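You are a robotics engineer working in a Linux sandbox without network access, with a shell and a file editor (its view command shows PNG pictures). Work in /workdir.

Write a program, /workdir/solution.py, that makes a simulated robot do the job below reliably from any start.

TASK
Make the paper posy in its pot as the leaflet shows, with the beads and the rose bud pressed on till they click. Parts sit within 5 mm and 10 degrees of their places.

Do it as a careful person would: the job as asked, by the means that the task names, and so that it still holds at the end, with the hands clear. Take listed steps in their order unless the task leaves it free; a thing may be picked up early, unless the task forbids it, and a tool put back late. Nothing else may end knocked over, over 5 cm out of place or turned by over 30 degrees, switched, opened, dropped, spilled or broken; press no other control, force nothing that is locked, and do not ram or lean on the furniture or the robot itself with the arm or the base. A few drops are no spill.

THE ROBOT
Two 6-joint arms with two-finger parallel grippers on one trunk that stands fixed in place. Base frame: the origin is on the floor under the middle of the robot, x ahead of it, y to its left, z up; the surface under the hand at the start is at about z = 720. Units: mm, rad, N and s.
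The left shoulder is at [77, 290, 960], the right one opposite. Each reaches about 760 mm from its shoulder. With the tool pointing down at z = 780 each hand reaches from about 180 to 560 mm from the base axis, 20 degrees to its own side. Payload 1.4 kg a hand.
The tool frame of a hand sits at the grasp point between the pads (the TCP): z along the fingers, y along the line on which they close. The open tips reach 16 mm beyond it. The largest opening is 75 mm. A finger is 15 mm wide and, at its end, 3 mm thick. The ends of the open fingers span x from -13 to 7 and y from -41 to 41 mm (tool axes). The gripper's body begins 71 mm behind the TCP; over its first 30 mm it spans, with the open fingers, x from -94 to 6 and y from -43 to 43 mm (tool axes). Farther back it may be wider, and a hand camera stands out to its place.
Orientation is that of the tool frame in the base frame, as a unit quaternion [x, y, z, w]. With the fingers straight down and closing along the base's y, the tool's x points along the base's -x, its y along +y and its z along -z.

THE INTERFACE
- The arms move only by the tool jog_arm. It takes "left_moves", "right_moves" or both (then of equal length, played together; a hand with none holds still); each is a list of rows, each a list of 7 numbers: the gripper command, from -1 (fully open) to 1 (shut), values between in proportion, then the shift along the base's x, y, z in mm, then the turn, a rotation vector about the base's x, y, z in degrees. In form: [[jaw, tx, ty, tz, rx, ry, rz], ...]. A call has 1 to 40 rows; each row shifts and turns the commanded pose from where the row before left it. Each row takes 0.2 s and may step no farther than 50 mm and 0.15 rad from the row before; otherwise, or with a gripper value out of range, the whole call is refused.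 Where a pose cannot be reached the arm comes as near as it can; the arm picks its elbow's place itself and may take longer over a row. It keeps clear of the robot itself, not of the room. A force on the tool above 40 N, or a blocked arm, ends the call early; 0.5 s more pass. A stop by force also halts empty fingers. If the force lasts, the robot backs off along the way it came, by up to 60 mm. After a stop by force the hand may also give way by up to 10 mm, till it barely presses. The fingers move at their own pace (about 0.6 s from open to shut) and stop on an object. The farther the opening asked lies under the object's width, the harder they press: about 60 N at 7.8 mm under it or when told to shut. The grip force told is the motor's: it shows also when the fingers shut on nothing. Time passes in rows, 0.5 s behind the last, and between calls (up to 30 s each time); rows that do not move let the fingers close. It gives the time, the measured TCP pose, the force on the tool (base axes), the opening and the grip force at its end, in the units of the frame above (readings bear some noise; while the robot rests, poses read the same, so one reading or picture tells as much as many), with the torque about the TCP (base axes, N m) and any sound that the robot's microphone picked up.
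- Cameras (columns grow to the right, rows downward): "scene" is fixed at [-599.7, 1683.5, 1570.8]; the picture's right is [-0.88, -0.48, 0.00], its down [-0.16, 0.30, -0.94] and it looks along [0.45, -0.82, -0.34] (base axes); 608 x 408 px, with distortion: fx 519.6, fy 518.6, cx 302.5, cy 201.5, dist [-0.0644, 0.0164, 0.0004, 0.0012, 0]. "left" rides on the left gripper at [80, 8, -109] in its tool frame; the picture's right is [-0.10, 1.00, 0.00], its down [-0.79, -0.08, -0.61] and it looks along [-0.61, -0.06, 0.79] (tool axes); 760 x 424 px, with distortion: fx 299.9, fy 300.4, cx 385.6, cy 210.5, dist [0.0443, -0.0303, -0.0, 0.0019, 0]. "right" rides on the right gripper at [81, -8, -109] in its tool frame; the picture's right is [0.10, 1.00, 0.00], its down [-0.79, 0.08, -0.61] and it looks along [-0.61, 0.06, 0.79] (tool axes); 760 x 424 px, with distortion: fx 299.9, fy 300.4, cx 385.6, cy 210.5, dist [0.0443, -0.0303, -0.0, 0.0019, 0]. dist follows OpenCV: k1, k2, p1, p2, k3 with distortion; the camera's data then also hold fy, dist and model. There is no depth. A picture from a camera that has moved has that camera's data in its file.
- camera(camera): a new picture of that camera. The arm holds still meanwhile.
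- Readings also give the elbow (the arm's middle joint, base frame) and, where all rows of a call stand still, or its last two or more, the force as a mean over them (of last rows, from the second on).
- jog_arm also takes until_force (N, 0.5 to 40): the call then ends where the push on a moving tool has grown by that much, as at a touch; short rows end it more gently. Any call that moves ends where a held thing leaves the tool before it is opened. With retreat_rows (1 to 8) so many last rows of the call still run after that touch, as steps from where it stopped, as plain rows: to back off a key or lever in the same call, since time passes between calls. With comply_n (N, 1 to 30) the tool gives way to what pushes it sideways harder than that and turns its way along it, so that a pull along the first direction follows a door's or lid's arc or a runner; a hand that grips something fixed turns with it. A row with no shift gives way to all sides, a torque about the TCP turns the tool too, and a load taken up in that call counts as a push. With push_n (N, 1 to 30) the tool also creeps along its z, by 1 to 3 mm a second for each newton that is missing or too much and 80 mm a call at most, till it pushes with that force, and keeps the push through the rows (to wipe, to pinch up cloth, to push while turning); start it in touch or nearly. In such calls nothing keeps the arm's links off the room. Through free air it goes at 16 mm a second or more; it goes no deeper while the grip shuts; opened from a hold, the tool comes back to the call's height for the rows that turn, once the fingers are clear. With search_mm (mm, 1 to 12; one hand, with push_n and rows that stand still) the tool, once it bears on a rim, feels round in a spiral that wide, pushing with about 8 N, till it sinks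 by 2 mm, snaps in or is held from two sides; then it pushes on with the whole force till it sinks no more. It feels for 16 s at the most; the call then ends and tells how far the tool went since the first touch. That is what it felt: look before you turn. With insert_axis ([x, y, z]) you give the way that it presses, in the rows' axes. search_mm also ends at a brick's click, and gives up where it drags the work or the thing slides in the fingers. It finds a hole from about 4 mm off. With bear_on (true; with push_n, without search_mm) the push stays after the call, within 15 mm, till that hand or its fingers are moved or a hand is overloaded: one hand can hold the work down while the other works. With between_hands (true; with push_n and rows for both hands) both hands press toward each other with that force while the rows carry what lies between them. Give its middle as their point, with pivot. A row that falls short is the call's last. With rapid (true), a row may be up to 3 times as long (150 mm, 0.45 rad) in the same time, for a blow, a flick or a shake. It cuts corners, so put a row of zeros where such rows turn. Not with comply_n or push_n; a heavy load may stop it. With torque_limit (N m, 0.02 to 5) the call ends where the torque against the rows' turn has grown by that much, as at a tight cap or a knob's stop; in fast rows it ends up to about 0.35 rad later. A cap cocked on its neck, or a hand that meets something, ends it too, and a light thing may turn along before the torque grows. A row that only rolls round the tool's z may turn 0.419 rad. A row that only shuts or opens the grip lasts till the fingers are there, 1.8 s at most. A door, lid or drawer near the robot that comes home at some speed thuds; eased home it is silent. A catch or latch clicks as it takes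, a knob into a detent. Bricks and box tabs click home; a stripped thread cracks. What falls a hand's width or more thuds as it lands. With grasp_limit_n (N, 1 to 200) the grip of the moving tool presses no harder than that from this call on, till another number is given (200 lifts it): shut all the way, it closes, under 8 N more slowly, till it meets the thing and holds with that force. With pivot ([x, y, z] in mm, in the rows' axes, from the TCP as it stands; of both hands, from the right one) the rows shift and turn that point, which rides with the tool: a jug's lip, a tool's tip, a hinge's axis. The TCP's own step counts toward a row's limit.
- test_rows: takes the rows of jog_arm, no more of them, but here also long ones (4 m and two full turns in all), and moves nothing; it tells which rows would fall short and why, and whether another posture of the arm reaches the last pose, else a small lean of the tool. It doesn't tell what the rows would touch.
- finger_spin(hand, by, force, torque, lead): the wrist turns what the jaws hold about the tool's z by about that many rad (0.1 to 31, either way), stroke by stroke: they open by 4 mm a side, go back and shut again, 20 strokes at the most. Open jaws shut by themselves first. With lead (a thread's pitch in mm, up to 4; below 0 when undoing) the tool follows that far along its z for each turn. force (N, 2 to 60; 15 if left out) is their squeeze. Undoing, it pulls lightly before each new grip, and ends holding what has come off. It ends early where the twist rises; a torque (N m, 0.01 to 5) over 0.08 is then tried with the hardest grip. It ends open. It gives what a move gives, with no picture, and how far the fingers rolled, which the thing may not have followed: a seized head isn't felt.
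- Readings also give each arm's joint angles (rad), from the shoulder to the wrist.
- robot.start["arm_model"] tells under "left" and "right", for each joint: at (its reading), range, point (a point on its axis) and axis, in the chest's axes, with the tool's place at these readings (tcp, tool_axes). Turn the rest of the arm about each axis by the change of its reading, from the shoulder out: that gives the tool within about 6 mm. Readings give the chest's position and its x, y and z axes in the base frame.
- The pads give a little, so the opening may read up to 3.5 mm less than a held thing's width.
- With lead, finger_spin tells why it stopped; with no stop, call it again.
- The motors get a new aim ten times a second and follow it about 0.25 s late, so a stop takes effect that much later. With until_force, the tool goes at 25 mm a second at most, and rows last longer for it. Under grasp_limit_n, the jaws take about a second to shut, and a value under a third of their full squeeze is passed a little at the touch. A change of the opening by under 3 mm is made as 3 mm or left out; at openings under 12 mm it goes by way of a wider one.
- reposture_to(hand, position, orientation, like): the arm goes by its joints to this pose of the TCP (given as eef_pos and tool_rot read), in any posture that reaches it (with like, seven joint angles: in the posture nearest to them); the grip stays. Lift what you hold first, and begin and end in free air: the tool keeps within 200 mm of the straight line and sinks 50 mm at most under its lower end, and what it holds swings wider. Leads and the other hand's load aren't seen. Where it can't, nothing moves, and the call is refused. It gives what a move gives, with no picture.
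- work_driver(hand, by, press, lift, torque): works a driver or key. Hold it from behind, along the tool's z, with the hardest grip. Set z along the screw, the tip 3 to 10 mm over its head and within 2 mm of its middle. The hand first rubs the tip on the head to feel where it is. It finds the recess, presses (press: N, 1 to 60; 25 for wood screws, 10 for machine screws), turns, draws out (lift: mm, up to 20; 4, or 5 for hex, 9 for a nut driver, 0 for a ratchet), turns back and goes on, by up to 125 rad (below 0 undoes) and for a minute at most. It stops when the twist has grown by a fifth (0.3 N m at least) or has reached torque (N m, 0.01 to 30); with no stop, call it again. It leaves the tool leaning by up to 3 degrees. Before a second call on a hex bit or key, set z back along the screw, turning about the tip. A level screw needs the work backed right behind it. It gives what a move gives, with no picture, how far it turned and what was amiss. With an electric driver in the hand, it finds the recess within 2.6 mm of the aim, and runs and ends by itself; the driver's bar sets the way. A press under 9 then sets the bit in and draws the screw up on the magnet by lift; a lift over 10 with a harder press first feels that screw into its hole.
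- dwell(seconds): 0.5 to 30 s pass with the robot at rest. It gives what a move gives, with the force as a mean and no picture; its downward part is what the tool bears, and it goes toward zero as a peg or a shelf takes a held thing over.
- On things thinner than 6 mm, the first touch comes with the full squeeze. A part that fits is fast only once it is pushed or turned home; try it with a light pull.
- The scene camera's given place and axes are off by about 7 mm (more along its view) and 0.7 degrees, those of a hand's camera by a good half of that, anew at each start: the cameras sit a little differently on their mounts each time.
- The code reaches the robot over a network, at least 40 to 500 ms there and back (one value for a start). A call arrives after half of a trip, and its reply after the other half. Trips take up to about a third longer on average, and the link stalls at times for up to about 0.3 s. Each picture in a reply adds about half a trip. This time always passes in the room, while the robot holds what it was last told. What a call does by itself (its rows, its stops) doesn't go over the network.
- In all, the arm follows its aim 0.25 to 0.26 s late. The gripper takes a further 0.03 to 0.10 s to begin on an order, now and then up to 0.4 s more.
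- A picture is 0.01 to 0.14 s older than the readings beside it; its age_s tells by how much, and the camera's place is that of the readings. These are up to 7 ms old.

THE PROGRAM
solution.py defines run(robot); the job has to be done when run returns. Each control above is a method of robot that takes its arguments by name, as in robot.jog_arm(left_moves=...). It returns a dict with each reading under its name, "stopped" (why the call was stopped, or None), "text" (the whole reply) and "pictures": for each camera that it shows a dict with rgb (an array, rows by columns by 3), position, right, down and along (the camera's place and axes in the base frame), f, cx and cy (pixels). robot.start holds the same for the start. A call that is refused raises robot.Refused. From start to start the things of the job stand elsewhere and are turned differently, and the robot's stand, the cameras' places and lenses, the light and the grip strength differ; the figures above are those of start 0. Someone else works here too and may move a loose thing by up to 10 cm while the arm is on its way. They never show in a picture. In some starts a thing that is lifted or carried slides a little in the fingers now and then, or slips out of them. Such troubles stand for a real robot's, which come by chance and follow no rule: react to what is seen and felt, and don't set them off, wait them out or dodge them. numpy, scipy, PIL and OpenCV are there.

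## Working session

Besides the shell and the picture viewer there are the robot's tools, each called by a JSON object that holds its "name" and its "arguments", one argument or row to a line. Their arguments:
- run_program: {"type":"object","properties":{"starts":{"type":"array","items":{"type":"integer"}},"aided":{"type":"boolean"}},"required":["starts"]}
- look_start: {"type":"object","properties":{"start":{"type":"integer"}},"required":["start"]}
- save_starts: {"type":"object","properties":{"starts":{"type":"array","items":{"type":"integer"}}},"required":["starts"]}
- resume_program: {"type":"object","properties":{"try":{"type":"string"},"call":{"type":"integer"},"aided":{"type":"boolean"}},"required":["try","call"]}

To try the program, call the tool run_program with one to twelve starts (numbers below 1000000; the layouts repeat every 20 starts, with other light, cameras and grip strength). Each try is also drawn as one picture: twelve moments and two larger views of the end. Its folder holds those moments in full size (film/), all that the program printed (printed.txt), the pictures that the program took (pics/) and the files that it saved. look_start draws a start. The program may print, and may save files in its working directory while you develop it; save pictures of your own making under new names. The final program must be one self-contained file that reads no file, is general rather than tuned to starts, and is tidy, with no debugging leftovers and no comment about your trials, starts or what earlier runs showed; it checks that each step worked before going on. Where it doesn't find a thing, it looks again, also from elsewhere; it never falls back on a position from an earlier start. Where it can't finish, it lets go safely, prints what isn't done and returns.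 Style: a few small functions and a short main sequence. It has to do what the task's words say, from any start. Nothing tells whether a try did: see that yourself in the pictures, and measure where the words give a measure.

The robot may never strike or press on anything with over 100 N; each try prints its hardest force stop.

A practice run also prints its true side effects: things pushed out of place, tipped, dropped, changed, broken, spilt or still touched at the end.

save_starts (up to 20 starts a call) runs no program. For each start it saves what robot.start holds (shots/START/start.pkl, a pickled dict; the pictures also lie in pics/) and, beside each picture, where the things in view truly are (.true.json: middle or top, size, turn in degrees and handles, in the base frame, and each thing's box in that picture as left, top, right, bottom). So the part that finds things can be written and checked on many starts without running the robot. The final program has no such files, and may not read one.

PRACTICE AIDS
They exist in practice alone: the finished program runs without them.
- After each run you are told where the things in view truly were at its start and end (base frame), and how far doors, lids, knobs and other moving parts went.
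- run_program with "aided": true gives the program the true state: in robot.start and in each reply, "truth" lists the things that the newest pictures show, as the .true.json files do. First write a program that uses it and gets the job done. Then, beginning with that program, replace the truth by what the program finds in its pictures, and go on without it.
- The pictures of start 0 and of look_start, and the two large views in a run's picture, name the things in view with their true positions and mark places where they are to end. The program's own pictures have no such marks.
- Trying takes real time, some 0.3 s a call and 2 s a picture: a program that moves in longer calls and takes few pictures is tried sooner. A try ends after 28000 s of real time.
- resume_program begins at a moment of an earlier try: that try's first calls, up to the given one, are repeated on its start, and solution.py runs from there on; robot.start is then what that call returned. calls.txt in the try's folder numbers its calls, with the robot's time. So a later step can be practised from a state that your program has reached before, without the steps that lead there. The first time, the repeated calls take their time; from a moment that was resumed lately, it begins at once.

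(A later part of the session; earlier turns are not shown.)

```bash
cd /workdir; cat dev/src/c_vision.py dev/src/d_arm.py
```

```text
# ---------------------------------------------------------------- pictures

class View:
    """A picture with its lens, the pose of its camera and a soft map for each colour."""

    def __init__(self, picture, camera, jaws=np.zeros((0, 3, 3))):
        self.lens = np.array([[picture["f"], 0, picture["cx"]],
                              [0, picture.get("fy", picture["f"]), picture["cy"]], [0, 0, 1]])
        self.distortion = np.array(picture.get("dist", np.zeros(5)), float)
        self.camera, self.give = camera, 0.4
        self.jaws, self.other_hand = jaws, jaws[:0]
        self.raw = picture["rgb"]
        rgb = self.raw.astype(np.float32)
        coarse = rgb[::6, ::6].reshape(-1, 3) + 1
        self.rgb = cv2.split(rgb / np.median(coarse / coarse.mean(1, keepdims=True), axis=0))
        r, g, b = (cv2.GaussianBlur(plane, (0, 0), 0.6) for plane in self.rgb)
        total = r + g + b + 30
        self.maps = np.uint8(255 * np.array([
            ramp((r - np.maximum(g, b)) / total, 0.14, 0.26),
            ramp((g - np.maximum(r, b)) / total, 0.015, 0.055),
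            ramp((g - b) / total, 0.17, 0.25) * ramp((r - g) / total, -0.04, 0.0),
            ramp(np.minimum(np.minimum(r, g), b), 40, 200),
            1 - ramp(np.maximum(np.maximum(r, g), b), 50, 140),
            ramp((g - b) / total, 0.04, 0.07) * ramp((r - g) / total, 0.02, 0.045)]))
        self.size = np.array(rgb.shape[1::-1])

    def free(self):
        """Ones where the view's own gripper doesn't stand in the picture."""
        mask = np.ones(self.size[::-1], np.uint8)
        for triangle in self.project(self.jaws):
            cv2.fillConvexPoly(mask, np.round(triangle).astype(np.int32), 0)
        return cv2.erode(mask, np.ones((15, 15)))

    def detail(self):
        """How much fine, colourless detail there is round each pixel: white paper shows by it even in the shade."""
        shade = np.log(np.min(self.rgb, 0) + 15)
        fine = abs(cv2.GaussianBlur(shade, (0, 0), 0.8) - cv2.GaussianBlur(shade, (0, 0), 2))
        coloured = cv2.dilate(self.maps[[RED, GREEN, YELLOW, WOOD]].max(0), np.ones((5, 5)))
        return np.uint8(ramp(cv2.GaussianBlur(fine, (0, 0), 2), 0.008, 0.05) * (255 - coloured))

    @property
    def eye(self):
        return self.camera[:3, 3]

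    def depth(self, points):
        return (points - self.eye) @ self.camera[:3, 2]

    def project(self, points):
        p = (np.asarray(points) - self.eye) @ self.camera[:3, :3]
        x, y = np.moveaxis(np.clip(p[..., :2] / np.maximum(p[..., 2:], 1), -1.7, 1.7), -1, 0)
        k1, k2, p1, p2, k3 = self.distortion
        s = x * x + y * y
        c = np.minimum(s, 2.5)
        bulge = 1 + c * (k1 + c * (k2 + c * k3))
        bent = np.stack([x * bulge + 2 * p1 * x * y + p2 * (s + 2 * x * x),
                         y * bulge + 2 * p2 * x * y + p1 * (s + 2 * y * y)], -1)
        return bent * self.lens[[0, 1], [0, 1]] + self.lens[:2, 2]

    def slopes(self, pixels):
        """Where the pixels' rays cross the plane one unit before the camera."""
        pixels = np.asarray(pixels, float).reshape(-1, 1, 2)
        return cv2.undistortPointsIter(pixels, self.lens, self.distortion, None, None, (3, 12, 1e-6))[:, 0]

    def rays(self, pixels):
        slopes = self.slopes(pixels)
        return unit(np.c_[slopes, np.ones(len(slopes))] @ self.camera[:3, :3].T)

    def holds(self, pixels, border=2):
        return ((pixels > border) & (pixels < self.size - 1 - border)).all(-1)


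def sample(planes, pixels):
    grid = pixels.astype(np.float32)
    return np.dstack([cv2.remap(plane, grid, None, cv2.INTER_LINEAR, borderMode=cv2.BORDER_REPLICATE) for plane in planes])


def cast(triangles, eye, rays):
    """Distance to the first triangle on each ray, and that triangle's number (-1 for none)."""
    a, b, c = np.moveaxis(triangles - eye, 1, 0)
    sides = np.stack([np.cross(b, c), np.cross(c, a), np.cross(a, b)])
    volume = (sides[0] * a).sum(1)
    sides = (sides / np.where(abs(volume) < 1e-6, 1e-6, volume)[:, None]).astype(np.float32)
    u, v, w = sides @ rays.T.astype(np.float32)
    nearness = (u + v + w) * ((u >= 0) & (v >= 0) & (w >= 0) & (abs(volume) >= 1e-6)[:, None])
    first = nearness.argmax(0)
    nearest = nearness[first, np.arange(len(rays))]
    return 1 / np.maximum(nearest, 1e-9), np.where(nearest > 0, first, -1)


def hidden(view, points, screens):
    """Tells the points that lie behind the view's own fingers or behind the given triangles."""
    blinds = np.concatenate([view.jaws, view.other_hand, *screens])
    pixels, outlines = view.project(points), view.project(np.ascontiguousarray(blinds.transpose(1, 0, 2)))
    near = ((outlines.max(0) > pixels.min(0) - 15) & (outlines.min(0) < pixels.max(0) + 15)).all(1)
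    if not near.any():
        return np.zeros(len(points), bool)
    return cast(blinds[near], view.eye, unit(points - view.eye))[0] < np.linalg.norm(points - view.eye, axis=1)


class Outline:
    """Points on those edges of a placed shape that a view shows, with the colours on either side."""

    def __init__(self, shape, corners, view, screens=(), spacing=2.5):
        triangles = corners[shape.faces]
        normals = np.cross(triangles[:, 1] - triangles[:, 0], triangles[:, 2] - triangles[:, 0])
        facing = (normals * (triangles[:, 0] - view.eye)).sum(1) > 0
        edges = shape.edges[shape.sharp | (facing[shape.sides[:, 0]] != facing[shape.sides[:, 1]])]
        ends = view.project(corners)[edges]
        lengths = np.linalg.norm(ends[:, 1] - ends[:, 0], axis=1) * view.holds(ends, -150).all(1)
        run = np.cumsum(lengths)
        marks = np.arange(spacing / 2, run[-1], spacing)
        which = np.searchsorted(run, marks)
        self.edges, self.share = edges[which], 1 - ((run[which] - marks) / lengths[which])[:, None]
        self.normal = unit(ends[which, 1] - ends[which, 0])[:, ::-1] * [1, -1]
        self.colours = np.zeros((len(marks), 2), int)
        self.view = view
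        self.keep(view.holds(self.pixels(corners), 3) & (view.depth(self.points(corners)) > 30))
        if len(self.edges):
            self.keep(self.visible(shape, corners, screens))

    def visible(self, shape, corners, screens):
        points, pixels, count = self.points(corners), self.pixels(corners), len(self.edges)
        eye = self.view.eye
        reach = np.linalg.norm(points - eye, axis=1)
        beside = self.view.rays(np.r_[pixels - 1.2 * self.normal, pixels + 1.2 * self.normal])
        distance, face = cast(corners[shape.faces], eye, np.r_[beside, unit(points - eye)])
        self.colours = np.where(face >= 0, shape.colours[face], -1)[:2 * count].reshape(2, -1).T
        covered = hidden(self.view, eye + beside * np.tile(reach, 2)[:, None], screens).reshape(2, -1).any(0)
        return (distance[2 * count:] > reach - 0.8) & ~covered & (self.colours.max(1) >= 0)

    def keep(self, mask):
        self.edges, self.share = self.edges[mask], self.share[mask]
        self.normal, self.colours = self.normal[mask], self.colours[mask]

    def points(self, corners):
        return corners[self.edges[:, 0]] * (1 - self.share) + corners[self.edges[:, 1]] * self.share

    def pixels(self, corners):
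        return self.view.project(self.points(corners))

    def profile(self, corners, steps):
        """Across each point: how sharply the picture changes, and how well the change suits the colours."""
        across = self.pixels(corners)[:, None] + steps[:, None] * self.normal[:, None]
        along = (self.normal[:, ::-1] * [1, -1])[:, None]
        rgb = sum(sample(self.view.rgb, across + k * along) for k in (-1, 0, 1)) / 3
        change = np.linalg.norm(np.roll(rgb, -1, 1) - np.roll(rgb, 1, 1), axis=2)
        change = cv2.GaussianBlur(change, (5, 1), 0.9)
        maps = sample(self.view.maps, across) / 255
        drop = np.roll(maps, 3, 1) - np.roll(maps, -3, 1)
        drop = np.dstack([drop, np.zeros(drop.shape[:2])])
        rows = np.arange(len(drop))
        suits = drop[rows, :, self.colours[:, 0]] - drop[rows, :, self.colours[:, 1]]
        pale = (self.colours.max(1, keepdims=True) == PALE) & (self.colours.min(1, keepdims=True) < 0)
        nested = (self.colours.max(1, keepdims=True) == RED) * np.minimum(np.roll(maps, 3, 1), np.roll(maps, -3, 1))[..., RED]
        suits = np.clip(0.15 + 1.5 * suits, 0.6 * pale + 0.45 * nested, 1)
        suits = np.where((self.colours[:, 0] == self.colours[:, 1])[:, None], 0.45, suits)
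        contrast = change / (rgb.mean(2) + 25)
        return change, suits * ramp(contrast, 0.02, np.where(pale, 0.15, 0.22))

    def search(self, corners, span):
        """Sets, for each point, where the picture's edge lies within span pixels and how sure that is."""
        if not len(self.edges):
            self.goal = self.weight = np.zeros(0)
            return
        steps = np.arange(-span - 1.5, span + 1.6, 0.5)
        change, merit = self.profile(corners, steps)
        peak = (change >= np.roll(change, 1, 1)) & (change > np.roll(change, -1, 1)) & (abs(steps) <= span)
        best = (merit * peak * np.exp(-0.7 * (steps / span) ** 2)).argmax(1)
        rows = np.arange(len(best))
        before, top, after = (change[rows, (best + k) % len(steps)] for k in (-1, 0, 1))
        offset = steps[best] + 0.25 * np.clip((after - before) / np.maximum(2 * top - before - after, 1e-6), -1, 1)
        self.goal = (self.pixels(corners) * self.normal).sum(1) + offset
        self.weight = (merit * peak)[rows, best]

    def misfit(self, corners):
        return (self.pixels(corners) * self.normal).sum(1) - self.goal


class Fit:
    """Moves shapes onto their edges in pictures. A sighting is (shape, view, place, screens): place(x) is the shape's
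    pose and screens are triangles that may hide it. x starts at 0 and is about sigma at most."""

    def __init__(self, sightings, sigma, spans=(5, 3, 2, 1.5), start=None):
        self.sightings, self.sigma = sightings, np.asarray(sigma, float)
        self.x = np.zeros(len(sigma)) if start is None else np.array(start, float)
        for span in spans:
            self.outlines = [Outline(shape, corners, view, screens)
                             for (shape, view, _, screens), corners in zip(sightings, self.corners(self.x))]
            for outline, corners in zip(self.outlines, self.corners(self.x)):
                outline.search(corners, span)
            self.settle(span)

    def corners(self, x):
        return [carry(place(x), shape.corners) for shape, _, place, _ in self.sightings]

    def misfit(self, x):
        return np.concatenate([outline.misfit(corners) for outline, corners in zip(self.outlines, self.corners(x))])

    def settle(self, span):
        merit = np.concatenate([outline.weight for outline in self.outlines])
        error = self.misfit(self.x)
        slope = np.array([(self.misfit(self.x + d) - error) / d.sum() for d in np.diag(self.sigma * 1e-3)]).T
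        step = np.zeros(len(self.x))
        for scale in np.geomspace(span, max(span / 4, 0.45), 6):
            weight = merit / (1 + ((error + slope @ step) / scale) ** 2) ** 2 / max(scale, 0.7) ** 2
            self.spread = np.linalg.inv(slope.T * weight @ slope + np.diag(self.sigma ** -2))
            step = -self.spread @ (slope.T * weight @ error + self.x / self.sigma ** 2)
        self.x = self.x + step
        agree = merit * (abs(error + slope @ step) < 0.9)
        self.counts = np.array([len(outline.weight) for outline in self.outlines])
        self.votes = np.array([share.sum() for share in np.split(agree, np.cumsum(self.counts)[:-1])])

    def support(self, which=slice(None)):
        """The share of the expected edges that the pictures bear out."""
        return self.votes[which].sum() / (self.counts[which].sum() + 10)


# ---------------------------------------------------------------- the arms

LINKS = [shift(), shift(x=20), shift(z=264), shift(245, 0, 60), shift(z=-74), shift()]
AXES = np.array([Z, Y, Y, Y, X, Z])
STRAIGHT = np.array([0, 0, 1, 1, 1, 0]) * np.pi / 2
DOWN = about(Y, 180)
FLANGE = DOWN @ shift(44, 0, 166.3)
LOWEST = np.array([-1.0, -0.9, 0.36, -1.52, 0.2, -2.04])
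HIGHEST = np.array([1.7, 2.04, 2.8, 1.52, 2.94, 2.04])
WEIGHTS = np.array([0, 14.4, 9.6, 4.5, 3.4, 6.9])
CENTRES = np.array([(0, 0, 0, 1), (0, 0, 132, 1), (122, 0, 30, 1), (0, 0, -74, 1), (0, 0, -20, 1), (-5, 0, -75, 1)])
SAG = np.array([0, 0.055, 0, 0.4, 1.0, 0]) * DEG                  # rad per N m that the readings don't show
GIVE = 1 / np.array([70, 70, 62, 15, 15, 12])                     # rad per N m between order and reading
FRICTION = np.array([3, 5.5, 5.5, 4.5, 4, 4]) / 1000              # rad that a moving joint trails its order
PLAY = 0.0023                                                     # rad of backlash each way in the first joint
TRAIL = 0.8 * FRICTION + PLAY * np.eye(6)[0]


def foot_of(side):
    return shift(60, -300 * side, 960)


def senses(side):
    return np.array([side, 1, 1, 1, -side, -side])


def frames(side, joints):
    """The poses of an arm's six links and of its tool, for one or many sets of joint angles."""
    t, chain = foot_of(side), []
    for link, axis, angle in zip(LINKS, AXES, np.moveaxis((joints - STRAIGHT) * senses(side), -1, 0)):
        k = pose(axes=np.cross(np.eye(3), axis)) - np.diag([0, 0, 0, 1])
        t = t @ link @ (np.eye(4) + np.multiply.outer(np.sin(angle), k) + np.multiply.outer(1 - np.cos(angle), k @ k))
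        chain.append(t)
    return np.stack(chain + [t @ FLANGE], -3)


def joints_for(side, tool):
    """The joint angles for one or many poses of the tool; nan where the arm is too short."""
    wrist = inverse(foot_of(side)) @ tool @ inverse(FLANGE)
    ahead, aside, up = np.moveaxis(wrist[..., :3, 3], -1, 0)
    swing = np.arctan2(aside, ahead)
    outward, across = (np.cos(a)[..., None] * wrist[..., 0, :3] + np.sin(a)[..., None] * wrist[..., 1, :3]
                       for a in (swing, swing + np.pi / 2))
    pitch = np.arctan2(outward[..., 2], wrist[..., 2, 2])
    x, z = np.hypot(ahead, aside) - 20 + 74 * np.sin(pitch), up + 74 * np.cos(pitch)
    span, upper, fore = np.hypot(x, z), 264, np.hypot(245, 60)
    with np.errstate(invalid="ignore"):
        shoulder = np.arctan2(x, z) - np.arccos((upper ** 2 + span ** 2 - fore ** 2) / (2 * upper * span))
        elbow = np.pi - np.arccos((upper ** 2 + fore ** 2 - span ** 2) / (2 * upper * fore)) + np.arctan2(60, 245)
    return np.stack([side * swing, shoulder, elbow, pitch + np.pi - shoulder - elbow,
                     np.pi / 2 + side * np.arcsin(np.clip(across[..., 2], -1, 1)),
                     -side * np.arctan2(across[..., 0], across[..., 1])], -1)


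def levers(side, chain, points):
    """How points (one for each link, or one for all) move per radian of each joint: joint, point, xyz."""
    axes = np.einsum("jab,jb->ja", chain[:6, :3, :3], AXES) * senses(side)[:, None]
    return np.cross(axes[:, None], np.atleast_2d(points) - chain[:6, None, :3, 3])


def weight_torques(side, joints):
    chain = frames(side, joints)
    centres = np.einsum("jab,jb->ja", chain[:6, :3], CENTRES)
    return -np.triu(levers(side, chain, centres)[..., 2]) @ WEIGHTS / 1000


class Arm:
    """Where an arm truly is, by its readings and its calibrated errors, and the orders that take it elsewhere."""

    def __init__(self, name, start):
        self.name, self.side = name, 1 if name == "right" else -1
        self.errors = np.array([np.zeros(6), SAG, np.zeros(6), np.zeros(6)])   # joints, sag, camera mount, arm's foot
        self.play, self.swing, self.jaw, self.held, self.grip = 0.0, None, -1.0, None, None
        self.bias, self.heading, self.push = np.zeros(6), np.zeros(6), np.zeros(3)
        self.read(start)
        self.order = self.motors
        picture = start["pictures"][name]
        axes = Rotation.from_matrix(np.transpose([picture["right"], picture["down"], picture["along"]])).as_matrix()
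        self.given_mount = inverse(frames(self.side, self.motors)[-1]) @ pose(picture["position"], axes)

    def read(self, reply):
        axes = Rotation.from_quat(reply[self.name + "_tool_rot"]).as_matrix()
        self.motors = joints_for(self.side, pose(reply[self.name + "_eef_pos"], axes))
        if not self.motors[2] > LOWEST[2]:
            self.motors = np.delete(reply[self.name + "_joint angles"], 2)
        self.opening = reply[self.name + "_width"]
        self.force = np.array(reply[self.name + "_force"])
        self.torque = np.array(reply[self.name + "_torque"])
        self.take_up_play(self.motors[0])

    def take_up_play(self, swing):
        if self.swing is not None:
            self.play = np.clip(self.play - (swing - self.swing), -PLAY, PLAY)
        self.swing = swing

    @property
    def posture(self):
        """The readings with the backlash, and the torques that the arm's weight puts on its joints."""
        return self.motors + np.eye(6)[0] * self.play, weight_torques(self.side, self.motors)

    def true_joints(self, readings, torques):
        return readings + self.errors[0] + self.errors[1] * torques

    @property
    def joints(self):
        return self.true_joints(*self.posture)

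    @property
    def footing(self):
        return foot_of(self.side) @ displace(self.errors[3]) @ inverse(foot_of(self.side))

    @property
    def mount(self):
        return nudge(self.given_mount, self.errors[2])

    def tool_at(self, joints):
        return self.footing @ frames(self.side, joints)[..., -1, :, :]

    @property
    def tool(self):
        return self.tool_at(self.joints)

    pose = tool

    @property
    def carried(self):
        """Points on the held thing and on what rides on it, in the tool's frame."""
        if self.held is None:
            return np.zeros((0, 3))
        skin = np.concatenate([carry(thing.pose, thing.shape.skin) for thing in self.held.family()])
        return carry(inverse(self.tool), skin[::len(skin) // 400 + 1])

    def reach(self, tool):
        return joints_for(self.side, inverse(self.footing) @ tool)

    def slack(self, joints):
        """How far the nearest joint is from its limit, or the wrist from being over the arm's foot (rad); -1 out of reach."""
        motors = joints - self.errors[0]
        upper, fore, hand = np.moveaxis(np.cumsum(motors[..., 1:4], axis=-1), -1, 0)
        radius = 20 + 264 * np.sin(upper) + 245 * np.sin(fore) - 60 * np.cos(fore) + 74 * np.sin(hand)
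        return np.nan_to_num(np.minimum(np.minimum(motors - LOWEST, HIGHEST - motors).min(-1), (radius - 80) / 250), nan=-1)

    def motors_for(self, joints):
        rough = joints - self.errors[0]
        return rough - self.errors[1] * weight_torques(self.side, rough)

    def deflection(self, joints, force):
        """The angles by which the orders must lead for the fingertips to exert this force."""
        chain = self.footing @ frames(self.side, joints)
        return GIVE * (levers(self.side, chain, carry(chain[-1], 12 * Z))[:, 0] @ force) / 1000

    def rows_to(self, orders):
        rows = []
        for order in orders:
            a, b = frames(self.side, np.array([self.order, order]))[:, -1]
            step = twist_between(a, b)
            count = int(max(np.linalg.norm(step[:3]) / 45, np.linalg.norm(step[3:]) / 0.14)) + 1
            rows += [[self.jaw, *map(float, step / count / IN_DEGREES)]] * count
            self.order = order
        return rows


class Trouble(Exception):
    """A step has gone wrong."""


class Robot:
    """The two arms and the calls that move them."""

    def __init__(self, link):
        self.link, self.clicks = link, 0
        self.arms = self.right, self.left = Arm("right", link.start), Arm("left", link.start)

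    def other(self, arm):
        return self.left if arm is self.right else self.right

    def jog(self, arm, rows, **options):
        for first in range(0, len(rows), 40):
            try:
                reply = self.link.jog_arm(**{arm.name + "_moves": rows[first:first + 40]}, **options)
            except self.link.Refused as refusal:
                reply = dict(self.link.dwell(seconds=0.5), stopped=str(refusal))
            for each in self.arms:
                each.read(reply)
            self.clicks += "snap" in reply["text"] or "click" in reply["text"]
            heard(reply)
            if reply["stopped"] or "out of reach" in reply["text"]:
                arm.order, arm.bias = arm.motors, np.zeros(6)
                raise Trouble(f"the {arm.name} arm was stopped: {reply['stopped'] or 'out of reach'}")

    def follow(self, arm, path, rest=1):
        """Runs through a list of true joint angles, one a row, with the orders ahead by friction and push."""
        if (arm.slack(np.array(path)) < 0).any():
            raise Trouble(f"the {arm.name} arm can't reach that far")
        orders = []
        for joints, step in zip(path, np.diff([arm.joints, *path], axis=0)):
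            arm.heading = np.clip(arm.heading + step / 0.0005, -1, 1)
            orders.append(arm.motors_for(joints) + TRAIL * arm.heading + arm.bias + arm.deflection(joints, arm.push))
            if abs(joints[0] - path[-1][0]) > 4 * PLAY:
                arm.take_up_play(joints[0] - arm.errors[0, 0])
        self.jog(arm, arm.rows_to(orders) + [[arm.jaw, 0, 0, 0, 0, 0, 0]] * rest)
        trace(arm, path[-1])

    def settle(self, arm, tool, tolerance, point=15 * Z, across=np.eye(3), tries=8):
        """Goes straight to a pose, and again till a point of the tool is within tolerance of its place."""
        for attempt in range(tries):
            self.follow(arm, straight(arm, arm.tool, tool))
            miss = np.linalg.norm(across @ (carry(tool, point) - carry(arm.tool, point)))
            if miss < tolerance * (1 + 0.15 * attempt):
                break
            arm.bias = arm.bias + (0.6 if miss > 3 else 0.35) * (arm.reach(tool) - arm.joints)
        return miss

    def open(self, arm, width):
        arm.jaw = max(1 - (width + 0.4) / 37.5, -1.0)
        self.jog(arm, [[arm.jaw, 0, 0, 0, 0, 0, 0]] * 3)

    def shut(self, arm, force):
        arm.jaw = 1.0
        self.jog(arm, [[arm.jaw, 0, 0, 0, 0, 0, 0]] * 9, grasp_limit_n=force)

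    def look(self, arm):
        picture = self.link.camera(camera=arm.name)["pictures"][arm.name]
        view = View(picture, arm.tool @ arm.mount, gripper(round(arm.opening)).triangles(arm.tool))
        view.arm, view.posture, view.tool, view.picture = arm, arm.posture, arm.tool, picture
        view.other_hand = gripper(round(self.other(arm).opening)).triangles(self.other(arm).tool)
        return view
```

```bash
cd /workdir; cat dev/src/g_find.py dev/src/f_space.py
```

```text
# ---------------------------------------------------------------- finding the things

class Thing:
    """A part or fixture that rides on its parent: the bench, a hand or another part. A loose part has a colour to find
    it by, and lies as rest tells in about one of its turns."""

    def __init__(self, things, name, shape, colour=None, turns=(0,), rest=np.eye(4)):
        things.append(self)
        self.name, self.form, self.colour, self.turns, self.rest = name, shape, colour, turns, rest
        self.things = things
        self.parent = self.local = self.hinge = self.give = self.last = self.forms = self.first = None
        self.shape = shape
        self.height = shape.corners[:, 2].max()
        self.middle = Z * self.height / 2
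        self.radius = np.linalg.norm(shape.corners - self.middle, axis=1).max()

    def attach(self, parent, place, give=(0,) * 6, hinge=None):
        """give tells by how many mm and degrees it may be off, along and about the axes of the hinge."""
        self.parent, self.local = parent, place if parent is None else inverse(parent.pose) @ place
        self.hinge = self.local if hinge is None else inverse(parent.pose) @ hinge
        self.give, self.shape, self.forms, self.first = give * IN_DEGREES, self.form, [self.form], self.local
        return self

    def straighten(self, which):
        """Takes back these components of what it seems to have moved since it was attached."""
        twist = twist_between(np.eye(4), inverse(self.hinge) @ self.local @ inverse(self.first) @ self.hinge)
        self.local = self.hinge @ displace(twist * (1 - which)) @ inverse(self.hinge) @ self.first

    def family(self):
        """The thing and all that rides on it."""
        return [self, *[rider for thing in self.things if thing.parent is self and thing.local is not None for rider in thing.family()]]

    def lose(self):
        self.last, self.local, self.shape = self.last if self.pose is None else self.pose, None, self.form

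    @property
    def pose(self):
        """None while it isn't known."""
        if self.parent is None or self.local is None:
            return self.local
        outer = self.parent.pose
        return None if outer is None else outer @ self.local

    @property
    def centre(self):
        return carry(self.pose, self.middle)


def level_map(views, stains, frame, xs, ys, known=()):
    """The mean of the stains, one for each view, at each point of a grid in the frame's plane, apart from known things."""
    points = carry(frame, grid_of(xs, ys, [0.0])[:, :, 0])
    total, weight = 0, 0.5
    for view, stain in zip(views, stains):
        pixels, free = view.project(points), view.free.copy()
        for corners in known:
            outline = view.project(corners[view.depth(corners) > 30])
            if len(outline) > 2:
                hull = np.int32(cv2.convexHull(np.float32(outline)))
                cv2.polylines(cv2.fillConvexPoly(free, hull, 0), [hull], True, 0, 4)
        value, free = np.moveaxis(sample([stain, free], pixels), -1, 0)
        seen = free * view.holds(pixels) * (view.depth(points) > 60) * (300 / np.linalg.norm(points - view.eye, axis=2)) ** 2
        total, weight = total + value * seen / 255, weight + seen
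    return total / weight


def peaks(scores, apart, count):
    tops = np.argwhere((scores == cv2.dilate(scores, np.ones((apart, apart)))) & (scores > 0.05))
    return tops[np.argsort(-scores[tuple(tops.T)])][:count]


def best_views(views, point, count, screens_for=lambda view: ()):
    """The nearest views that show the point."""
    around = point + np.r_[np.eye(3), -np.eye(2, 3)] * 8
    near = sorted(views, key=lambda view: np.linalg.norm(view.eye - point))
    shown = (view for view in near if view.depth(point) > 50 and view.holds(view.project(point), 12)
             and hidden(view, around, screens_for(view)).mean() < 0.5)
    return list(itertools.islice(shown, count))


LEAF_PLACES = [shift(0, y, 6) for y in (-134, -200, -266)]
STEM_PLACES = [shift(0, y, 6) for y in (175, 225, 275, 125)]
RACKED = [(LEAF, t) for t in LEAF_PLACES] + list(zip([SHORT_STEM] * 3 + [LONG_STEM], STEM_PLACES))


def find_bench(views):
    """The pose of the bench, by the row of leaves and stems and by their racks."""
    xs, ys = np.arange(330, 700, 3.0), np.arange(-650, 480, 3.0)
    green = cv2.GaussianBlur(level_map(views, [view.maps[GREEN] for view in views], shift(z=TABLE + 62), xs, ys), (0, 0), 1)
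    guesses = grid_of(np.arange(400, 630, 3.0), np.arange(-300, 100, 3.0), np.arange(-10, 10.1, 1) * DEG).reshape(-1, 3)
    scores = 0
    for _, t in RACKED:
        x, y = guesses[:, 0] - t[1, 3] * np.sin(guesses[:, 2]), guesses[:, 1] + t[1, 3] * np.cos(guesses[:, 2])
        scores = scores + np.sqrt(green[np.int32((x - xs[0]) / 3 + 0.5), np.int32((y - ys[0]) / 3 + 0.5)])
    x, y, yaw = guesses[scores.argmax()]
    rough = shift(x, y, TABLE) @ turn(Z * yaw)
    sightings = [(shape, view, lambda x, t=t: nudge(rough, x) @ t, ()) for shape, t in RACKED
                 for view in best_views(views, carry(rough @ t, 60 * Z), 4)]
    sigma = np.repeat([15, 1.5 * DEG], 3)
    fit = max((Fit(sightings, sigma, (9, 5, 3), [0, 0, z, 0, 0, 0]) for z in (-14, 0, 14)), key=Fit.support)
    sightings += [(RACKS, view, lambda x: nudge(rough, x), ()) for view in views]
    fit = Fit(sightings, sigma, (3, 2, 1.5), fit.x)
    note("bench", nudge(rough, fit.x)[:3, 3], fit.x[3:] / DEG, fit.support())
    if fit.support() < 0.2:
        raise Trouble("the racks weren't found")
    return nudge(rough, fit.x)


def find_leaflet(bench, views, landmarks):
    """The pose of the leaflet's foot (x into the sheet, z up along it), by its print and its white edge."""
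    x, y, z = carry(inverse(bench), landmarks).T
    terms, ahead = np.c_[np.ones(len(y)), y, z], (x > 60) & (x < 290) & (abs(y) < 300) & (z > 10)
    weight = ahead * 1.0
    for _ in range(20):
        plane = np.linalg.lstsq(terms * weight[:, None], x * weight, rcond=None)[0]
        weight = ahead / np.hypot(1, (terms @ plane - x) / 2)
    sheet = bench @ shift(plane[0]) @ turn(-Z * np.arctan(plane[1])) @ turn(Y * np.arctan(plane[2]))
    ys = np.arange(-400, 400, 3.0)
    white = level_map(views, [view.maps[PALE] for view in views], sheet @ about(Y, -90), np.arange(6, 40, 3.0), ys).mean(0)
    return sheet @ shift(y=ys[70 + np.convolve(white, np.ones(141), "valid").argmax()])


def band_shade(place, view):
    """How much lighter a bud's top half is than its foot half: below 0 if it lies so, for the top has a dark band."""
    across = np.cross(Z, carry(inverse(place), view.eye))
    spots = grid_of([-3, 0, 3], [5, 7, 9, 11, 16, 18, 20, 22])
    points = 8 * unit(np.cross(across, Z)) + spots[..., :1] * unit(across) + spots[..., 1:] * Z
    red = sample(view.rgb[:1], view.project(carry(place, points))) + 1
    return np.log(red[:, 4:].mean() / red[:, :4].mean())


class Scene:
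    """The bench and all things on it."""

    def __init__(self, robot, views, landmarks):
        self.robot, self.bench = robot, find_bench(views)
        self.leaflet = find_leaflet(self.bench, views, landmarks)
        self.things = []
        new = functools.partial(Thing, self.things)
        self.racks = new("racks", RACKS).attach(None, self.bench)
        racked = [new("leaf" if shape is LEAF else "stem", shape).attach(self.racks, self.bench @ t, RACKED_GIVE)
                  for shape, t in RACKED]
        self.leaves, self.stems, self.long_stem = racked[:3], racked[3:6], racked[6]
        self.pot = new("pot", POT, GREEN, range(0, 120, 15))
        self.cups = [new("large cup", LARGE_CUP, RED, (0, 36)), new("middle cup", MIDDLE_CUP, RED, (0, 36)),
                     new("small cup", SMALL_CUP, RED, (0, 45))]
        self.bud = new("bud", BUD, RED, (0, 45, 90, 135), ON_ITS_SIDE)
        self.calyx = new("calyx", CALYX, GREEN, (0, 24, 48))
        self.flowers = [new("star flower", FLOWER, PALE, (0, 20, 40)) for _ in range(3)]
        self.beads = [new("bead", BEAD, YELLOW) for _ in range(3)]
        self.loose = self.things[self.things.index(self.pot):]

    def placed(self, without=()):
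        return [thing for thing in self.things if thing.pose is not None and thing not in without]

    def standing(self, without=()):
        """The things that are in no hand, apart from these and what rides on them."""
        held = [arm.held for arm in self.robot.arms if arm.held is not None]
        return self.placed([rider for thing in (*without, *held) for rider in thing.family()])

    def space(self, without=(), other=None, postures=(), tight=False):
        points = np.concatenate([carry(thing.pose, thing.shape.skin) for thing in self.standing(without)])
        return Space(self.bench, furniture(self.bench, self.leaflet), points, other, postures, tight)

    def way_to(self, thing):
        """The direction from which a thing is taken."""
        return (self.bench if thing.parent is self.racks else thing.pose)[:3, 2]

    def lay(self, thing, place):
        thing.attach(self.racks, place, LYING_GIVE, pose(carry(place, thing.middle), self.bench[:3, :3]))

    def screens(self, view, point, radius, without=()):
        """The triangles of the things that may stand between a view and a ball round the point."""
        line, found = point - view.eye, [LEAFLET.triangles(self.leaflet)]
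        for thing in self.placed(without):
            nearest = view.eye + line * np.clip((thing.centre - view.eye) @ line / (line @ line), 0, 1)
            if np.linalg.norm(thing.centre - nearest) < thing.radius + radius:
                found.append(thing.shape.triangles(thing.pose))
        return found

    def fit_lying(self, thing, views, spot):
        """The pose and support of the thing if it lies about this spot (x, y) of the bench."""
        def place(x):
            return self.bench @ shift(*(spot + x[:2]), x[2]) @ turn(Z * x[3]) @ thing.rest

        def screens(view):
            return self.screens(view, centre, thing.radius, [thing])

        centre = carry(place(np.zeros(4)), thing.middle)
        sightings = [(thing.shape, view, place, screens(view)) for view in best_views(views, centre, 6, screens)]
        if not sightings:
            return None, 0.0
        sigma = [8, 8, 0.5, 3]
        fit = max((Fit(sightings[:3], sigma, (7, 4, 2), [0, 0, 0, angle * DEG]) for angle in thing.turns), key=Fit.support)
        if 0.4 * SURE < fit.support() < 1.3 * SURE:
            fit = max((Fit(sightings[:3], sigma, (7, 4, 2), [x, y, 0, angle * DEG]) for angle in thing.turns
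                       for x, y in ((0, 0), (9, 0), (-9, 0), (0, 9), (0, -9))), key=Fit.support)
        fit = Fit(sightings, sigma, (3, 1.5), fit.x)
        if thing is self.bud and sum(band_shade(place(fit.x), view) for _, view, _, _ in sightings[:3]) > 0:
            fit = Fit(sightings, sigma, (3, 1.5), fit.x + [0, 0, 0, np.pi])
        return place(fit.x), fit.support()

    def spots(self, thing, views, count):
        """Where on the bench the views show the thing's colour, apart from the things that are known."""
        xs, ys = np.arange(-240, 290, 3.0), np.arange(-410, 355, 3.0)
        height = 62 if thing is self.pot else carry(thing.rest, thing.middle)[2]
        known = [carry(other.pose, other.shape.corners) for other in self.placed([thing, self.racks])]
        known += [*carry(self.bench, RACKS.corners).reshape(2, -1, 3), carry(self.leaflet, LEAFLET_FACE)]
        stains = [view.detail if thing.colour == PALE else view.maps[thing.colour] for view in views]
        scores = level_map(views, stains, self.bench @ shift(z=height), xs, ys, known)
        scores = cv2.GaussianBlur(scores, (0, 0), thing.radius / (5.5 if thing.colour == PALE else 9), borderType=cv2.BORDER_CONSTANT)
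        places = grid_of(xs, ys)
        return places[tuple(peaks(scores, 9, count).T)]

    def find(self, thing, views):
        """Looks for a loose thing anywhere on the table, and tells whether it was found."""
        place, support = None, 0.0
        thing.lose()
        for spot in self.spots(thing, views, 7):
            place, support = max((place, support), self.fit_lying(thing, views, spot), key=lambda fit: fit[1])
            if support > 1.5 * SURE and thing.colour != RED:
                break
        note(thing.name, None if place is None else np.round(place[:2, 3]), support)
        if support > SURE and thing is self.pot and thing.last is not None:
            place = max((place @ about(Z, angle) for angle in (0, 120, 240)), key=lambda t: t[:3, 0] @ thing.last[:3, 0])
        if support > SURE:
            self.lay(thing, place)
        return support > SURE

    def level(self, views):
        """Sets the height and the tilt of the bench by the parts that lie on it."""
        things = [thing for thing in self.placed() if thing in self.loose]
        for thing in things:
            thing.give = np.array([3, 3, 3, 0, 0, 6]) * IN_DEGREES
            self.refine([thing], best_views(views, thing.centre, 8), (3, 2, 1.5))
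        feet = np.array([(thing.local @ inverse(thing.rest))[:3, 3] for thing in things] + [(0, -200, 0), (0, 200, 0)])
        terms, weight = np.c_[np.ones(len(feet)), feet[:, :2]], np.ones(len(feet))
        for _ in range(5):
            plane = np.linalg.lstsq(terms * weight[:, None], feet[:, 2] * weight, rcond=None)[0]
            weight = 1 / np.hypot(1, (terms @ plane - feet[:, 2]) / 0.7)
        note("level", plane[0], plane[1:] / DEG, terms @ plane - feet[:, 2])
        self.bench = self.racks.local = self.bench @ shift(z=plane[0]) @ turn([plane[2], -plane[1], 0])
        for thing, foot in zip(things, feet):
            self.lay(thing, self.bench @ shift(z=-foot[2]) @ thing.local)

    def refine(self, things, views, spans=(5, 3, 2, 1.5)):
        """Fits the things to the views, as far as they give. Returns each one's support."""
        gives = np.concatenate([thing.give for thing in things] + [[view.give] * 3 for view in views])
        free = gives > 0

        def spread(x):
            full = np.zeros(len(gives))
            full[free] = x
            return full

        def local(thing, x):
            return thing.hinge @ displace(spread(x)[6 * things.index(thing):][:6]) @ inverse(thing.hinge) @ thing.local

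        parents = {thing: thing.parent.pose for thing in things}

        def place(thing, x):
            return (place(thing.parent, x) if thing.parent in things else parents[thing]) @ local(thing, x)

        sightings = [(thing.shape, view, lambda x, t=thing, k=k: pose(spread(x)[6 * len(things) + 3 * k:][:3]) @ place(t, x),
                      self.screens(view, thing.centre, thing.radius, [thing]))
                     for thing in things for k, view in enumerate(views)]
        fit = Fit(sightings, gives[free], spans)
        for thing in things:
            thing.local = local(thing, fit.x)
        return [fit.support(slice(k * len(views), (k + 1) * len(views))) for k in range(len(things))]

    def misplacement(self, view, things, sigma):
        """The shift by which a view shows the things off their poses."""
        return Fit([(thing.shape, view, lambda x, t=thing.pose: pose(x) @ t, self.screens(view, thing.centre, thing.radius, [thing]))
                    for thing in things], sigma, (7, 4, 2, 1.5)).x

    def search(self, thing, views, twists, enough=1.0, riders=()):
        """Fits a thing from each of these twists (mm and degrees, in its hinge's axes) till the support is enough."""
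        things = [thing, *riders]
        first, fits = [each.local for each in things], []
        for number, twist in enumerate(twists):
            for thing.shape in thing.forms:
                for each, local in zip(things, first):
                    each.local = local
                thing.local = thing.hinge @ displace(twist * IN_DEGREES) @ inverse(thing.hinge) @ thing.local
                support = np.mean(self.refine(things, views, (7, 4, 2, 1.5)))
                fits.append((support - 0.07 * (number > 0), support, thing.shape, [each.local for each in things]))
            merit, support, thing.shape, places = max(fits, key=lambda fit: fit[0])
            if merit > enough:
                break
        for each, local in zip(things, places):
            each.local = local
        return support

    @contextlib.contextmanager
    def imagined(self):
        """Takes back whatever is done to the things meanwhile."""
        states = [dict(vars(thing)) for thing in self.things]
        try:
            yield
        finally:
            for thing, state in zip(self.things, states):
                vars(thing).update(state)


TABLE, SURE = 720, 0.3
ON_ITS_SIDE = shift(-13.6, 0, 8.3) @ about(Y, 90)
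RACKED_GIVE, LYING_GIVE = (0.8, 0.8, 0.4, 0.25, 0.25, 0.2), (2.5, 2.5, 1, 0, 0, 6)
LEAFLET = Shape((boxes([(0, 3, -210, 210, 0), (0, 3, -210, 210, 300)]), PALE))
LEAFLET_FACE = grid_of([-4], np.linspace(-223, 223, 12), np.linspace(0, 310, 9)).reshape(-1, 3)


# ---------------------------------------------------------------- free space

def balls(a, b, radius):
    count = int(np.linalg.norm(np.subtract(b, a)) / (1.3 * radius)) + 2
    return np.c_[np.linspace(a, b, count), np.full(count, radius)]


LINK_BALLS = [(1, balls((0, 0, 60), (0, 0, 264), 40)), (2, balls((0, 0, 60), (245, 0, 60), 36)),
              (3, balls((0, 0, 0), (70, 0, -20), 34)), (3, balls((45, 0, -74), (70, 0, -74), 38))]


@functools.lru_cache(None)
def hand_balls(side, opening):
    """Balls (x, y, z, radius) that fill the hand, in the tool's frame."""
    rows = [balls((-81, y, -73), (-5, y, -73), 14) for y in (-41, -20, 0, 20, 41)]
    rows += [balls((-44, 0, -100), (-44, 0, -175), 35), balls((-10, 0, -123), (70, 0, -123), 13),
             balls((86, -16 * side, -120), (86, 0, -120), 22)]
    z = FINGER[0, 4] - 1
    while z > -60:
        back, front, inner, outer = (np.interp(-z, -FINGER[:, 4], column) for column in FINGER.T[:4])
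        r = (outer - inner) / 2
        rows += [balls((back + r, y, z), (front - r, y, z), r) for y in np.array([1, -1]) * (opening / 2 + inner + r)]
        z -= max(1.3 * r, 3)
    return np.concatenate(rows)


def arm_balls(arm, joints, opening, carried=np.zeros((0, 3))):
    """Centres (posture, ball, xyz) and radii of the balls that fill an arm and what it carries."""
    chain = arm.footing @ frames(arm.side, np.atleast_2d(joints))
    groups = [*LINK_BALLS, (6, hand_balls(arm.side, round(opening))), (6, np.c_[carried, np.ones(len(carried))])]
    centres = [group[:, :3] @ chain[:, k, :3, :3].transpose(0, 2, 1) + chain[:, k, None, :3, 3] for k, group in groups]
    return np.concatenate(centres, 1), np.concatenate([group[:, 3] for _, group in groups])


def block(frame, low, high):
    return inverse(frame @ pose(np.add(low, high) / 2)), np.subtract(high, low) / 2


def furniture(bench, leaflet):
    """Blocks for the two walls, the leaflets, the card rack and the robot's trunk."""
    return [block(bench, (-900, -500, -50), (400, -420, 900)), block(bench, (299, -500, -50), (400, 900, 900)),
            block(leaflet, (0, -217, 0), (120, 217, 310)),
            block(bench @ shift(x=88) @ about(Y, 30), (0, 400, 0), (120, 900, 310)),
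            block(bench, (-162, 356, 0), (93, 490, 30)), block(bench, (-152, 364, 0), (80, 480, 148)),
            block(np.eye(4), (-300, -390, 0), (150, 390, 915))]


class Space:
    """Tells how far an arm keeps from the table, the furniture, the given points of things and the other arm. In a
    tight space the fingertips may graze the table, and the hand comes closer to everything."""

    def __init__(self, bench, blocks, points, other=None, postures=(), tight=False):
        self.level, self.blocks, self.clouds = inverse(bench @ shift(z=-2 * tight))[2], blocks, [(cKDTree(points), 0)]
        self.margin, self.leeway = (4, 3) if tight else (8, 0)
        if other is not None:
            centres, radii = arm_balls(other, np.array([other.joints, *postures]), other.opening, other.carried)
            around = unit(grid_of(*[(-1, 0, 1)] * 3).reshape(-1, 3))
            self.clouds.append((cKDTree((centres[:, :, None] + radii[:, None, None] * around).reshape(-1, 3)), 28))

    def gap(self, arm, joints, opening, carried=np.zeros((0, 3)), most=15.0):
        """The least distance for each posture, less what has to be kept from furniture and arm; at most most."""
        centres, radii = arm_balls(arm, joints, opening, carried)
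        radii = radii - self.leeway * (radii > 20)
        gaps = np.minimum((centres @ self.level[:3] + self.level[3] - radii).min(1), most)
        for frame, half in self.blocks:
            outside = abs(carry(frame, centres)) - half
            distance = np.linalg.norm(np.maximum(outside, 0), axis=2) + np.minimum(outside.max(2), 0)
            gaps = np.minimum(gaps, (distance - radii - np.minimum(radii, self.margin)).min(1))
        for tree, keep in self.clouds:
            for group in (radii < 7, radii >= 7):
                rest = gaps > -5
                distance = tree.query(centres[rest][:, group], distance_upper_bound=radii[group].max() + keep + most)[0]
                gaps[rest] = np.minimum(gaps[rest], (distance - radii[group]).min(1) - keep)
        return gaps

    def rate(self, arm, tools, opening):
        """The gap and the joints' slack for an array of tool poses; the gap is -9 where the slack is too small."""
        joints = arm.reach(tools)
        slack = arm.slack(joints)
        gaps, usable = np.full(slack.shape, -9.0), slack > 0.06
        if usable.any():
            distinct, back = np.unique(joints[usable].round(4), axis=0, return_inverse=True)
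            gaps[usable] = np.concatenate([self.gap(arm, part, opening) for part in
                                           np.array_split(distinct, len(distinct) // 400 + 1)])[back.ravel()]
        return gaps, slack


def sweep(arm, corners, step=22.0):
    """Postures along straight lines in joint space, about step mm apart at the hand and slower at the end."""
    path = []
    for a, b in zip(corners, corners[1:]):
        tools = arm.tool_at(np.linspace(a, b, 9))
        moves = np.array([twist_between(s, t) for s, t in zip(tools, tools[1:])])
        length = 8 * max(np.linalg.norm(moves[:, :3], axis=1).max(), 210 * np.linalg.norm(moves[:, 3:], axis=1).max(),
                         150 * abs(b - a).max() / 8)
        count = int(length / step) + 1
        shares = np.arange(1, count + 1) / count
        if count > 1 or length > step / 3:
            shares = np.r_[shares[:-1], 1 - 0.5 / count, 1 - 0.15 / count, 1]
        path += list(a + np.outer(shares, b - a))


def straight(arm, a, b, step=5.0):
    """Postures that take the tool along a straight line from pose a to pose b."""
    twist = twist_between(a, b)
    count = int(max(np.linalg.norm(twist[:3]), 200 * np.linalg.norm(twist[3:])) / step) + 1
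    return arm.reach(np.array([nudge(a, twist * share) for share in np.arange(1, count + 1) / count]))


def aimed(place, yaw, pitch, lean=0):
    """A tool pose that heads yaw degrees to the left, pitch forward from straight down and leans sideways."""
    return pose(place) @ about(Z, yaw) @ about(Y, -pitch) @ about(X, lean) @ DOWN


def home(arm):
    return arm.reach(aimed((290, -345 * arm.side, 1170), -10 * arm.side, 45))


def detour(arm, joints, dice):
    """A posture near the given one: lifted and drawn back, or bent toward home, and otherwise changed by chance."""
    tool, size = arm.tool_at(joints), dice.uniform(0.15, 1)
    if dice.random() < 0.5:
        return joints + size * (0.4 * dice.normal(size=6) + dice.random() * (home(arm) - joints))
    ways = np.array([Z, -tool[:3, 2], unit((foot_of(arm.side) - tool)[:3, 3] * [1, 1, 0])])
    return arm.reach(pose(size * (110 * dice.random(3) ** 2 @ ways + 30 * dice.normal(size=3))) @ tool)


def route(space, arm, goal, effort=500):
    """A clear path of postures to the goal, or None. Trees of detours grow from both ends till they meet."""
    ends, hand = np.array([arm.joints, goal]), (arm.opening, arm.carried)
    gaps, dice = space.gap(arm, ends, *hand), np.random.default_rng()

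    def clear(a, b):
        fine = sweep(arm, [a, b], 9.0)[::-1]
        away = np.linalg.norm(arm.tool_at(fine)[:, None, :3, 3] - arm.tool_at(ends)[:, :3, 3], axis=2)
        needed = np.minimum((gaps - 1.5 + 0.1 * away).min(1), 13)
        return all((space.gap(arm, fine[k::6], *hand) >= needed[k::6]).all() for k in range(min(len(fine), 6)))

    def shortened(corners):
        far = next(k for k in range(len(corners) - 1, 0, -1) if k == 1 or clear(corners[0], corners[k]))
        return [corners[0], *(shortened(corners[far:]) if far < len(corners) - 1 else corners[far:])]

    if gaps[1] < -4:
        return None
    if clear(*ends):
        return sweep(arm, ends)
    trees = [[[end]] for end in ends]
    for k in range(effort):
        own, other = trees[k % 2], trees[1 - k % 2]
        branch = own[int(len(own) * dice.random() ** 2)]
        tip = detour(arm, branch[-1], dice)
        if arm.slack(tip) > 0.05 and clear(branch[-1], tip):
            own.append([*branch, tip])
            for meeting in sorted(other, key=lambda way: np.linalg.norm(way[-1] - tip) * dice.uniform(1, 2))[:2]:
                if clear(tip, meeting[-1]):
                    return sweep(arm, shortened([*own[-1], *meeting[::-1]][::1 - 2 * (k % 2)]))
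    return None


# Where each hand looks from at first, for the right one: place, yaw, pitch and lean. The left one's are mirrored.
SURVEY = [((250, -300, 1000), 0, 0, 0), ((290, -300, 975), -35, 5, -12), ((400, -300, 985), -25, 22, -15),
          ((480, -270, 985), 20, 28, 10), ((410, -190, 1020), 55, 18, 0), ((330, -130, 965), -20, -8, 12),
          ((470, -80, 965), -10, 30, -10), ((470, -20, 950), 50, 32, 18), ((340, -10, 925), 85, -6, -14),
          ((290, -90, 1010), 25, 28, -22), ((260, -150, 945), 60, 12, 22)]


def survey(robot):
    views = []
    for arm in robot.arms:
        robot.follow(arm, sweep(arm, [arm.joints, home(arm)]))
    for arm in robot.arms:
        for (x, y, z), yaw, pitch, lean in SURVEY:
            tool = aimed((x, y * arm.side, z), yaw * arm.side, pitch, lean * arm.side)
            robot.follow(arm, sweep(arm, [arm.joints, arm.reach(tool)]), rest=2)
            views.append(robot.look(arm))
        robot.follow(arm, sweep(arm, [arm.joints, home(arm)]))
    return views
```

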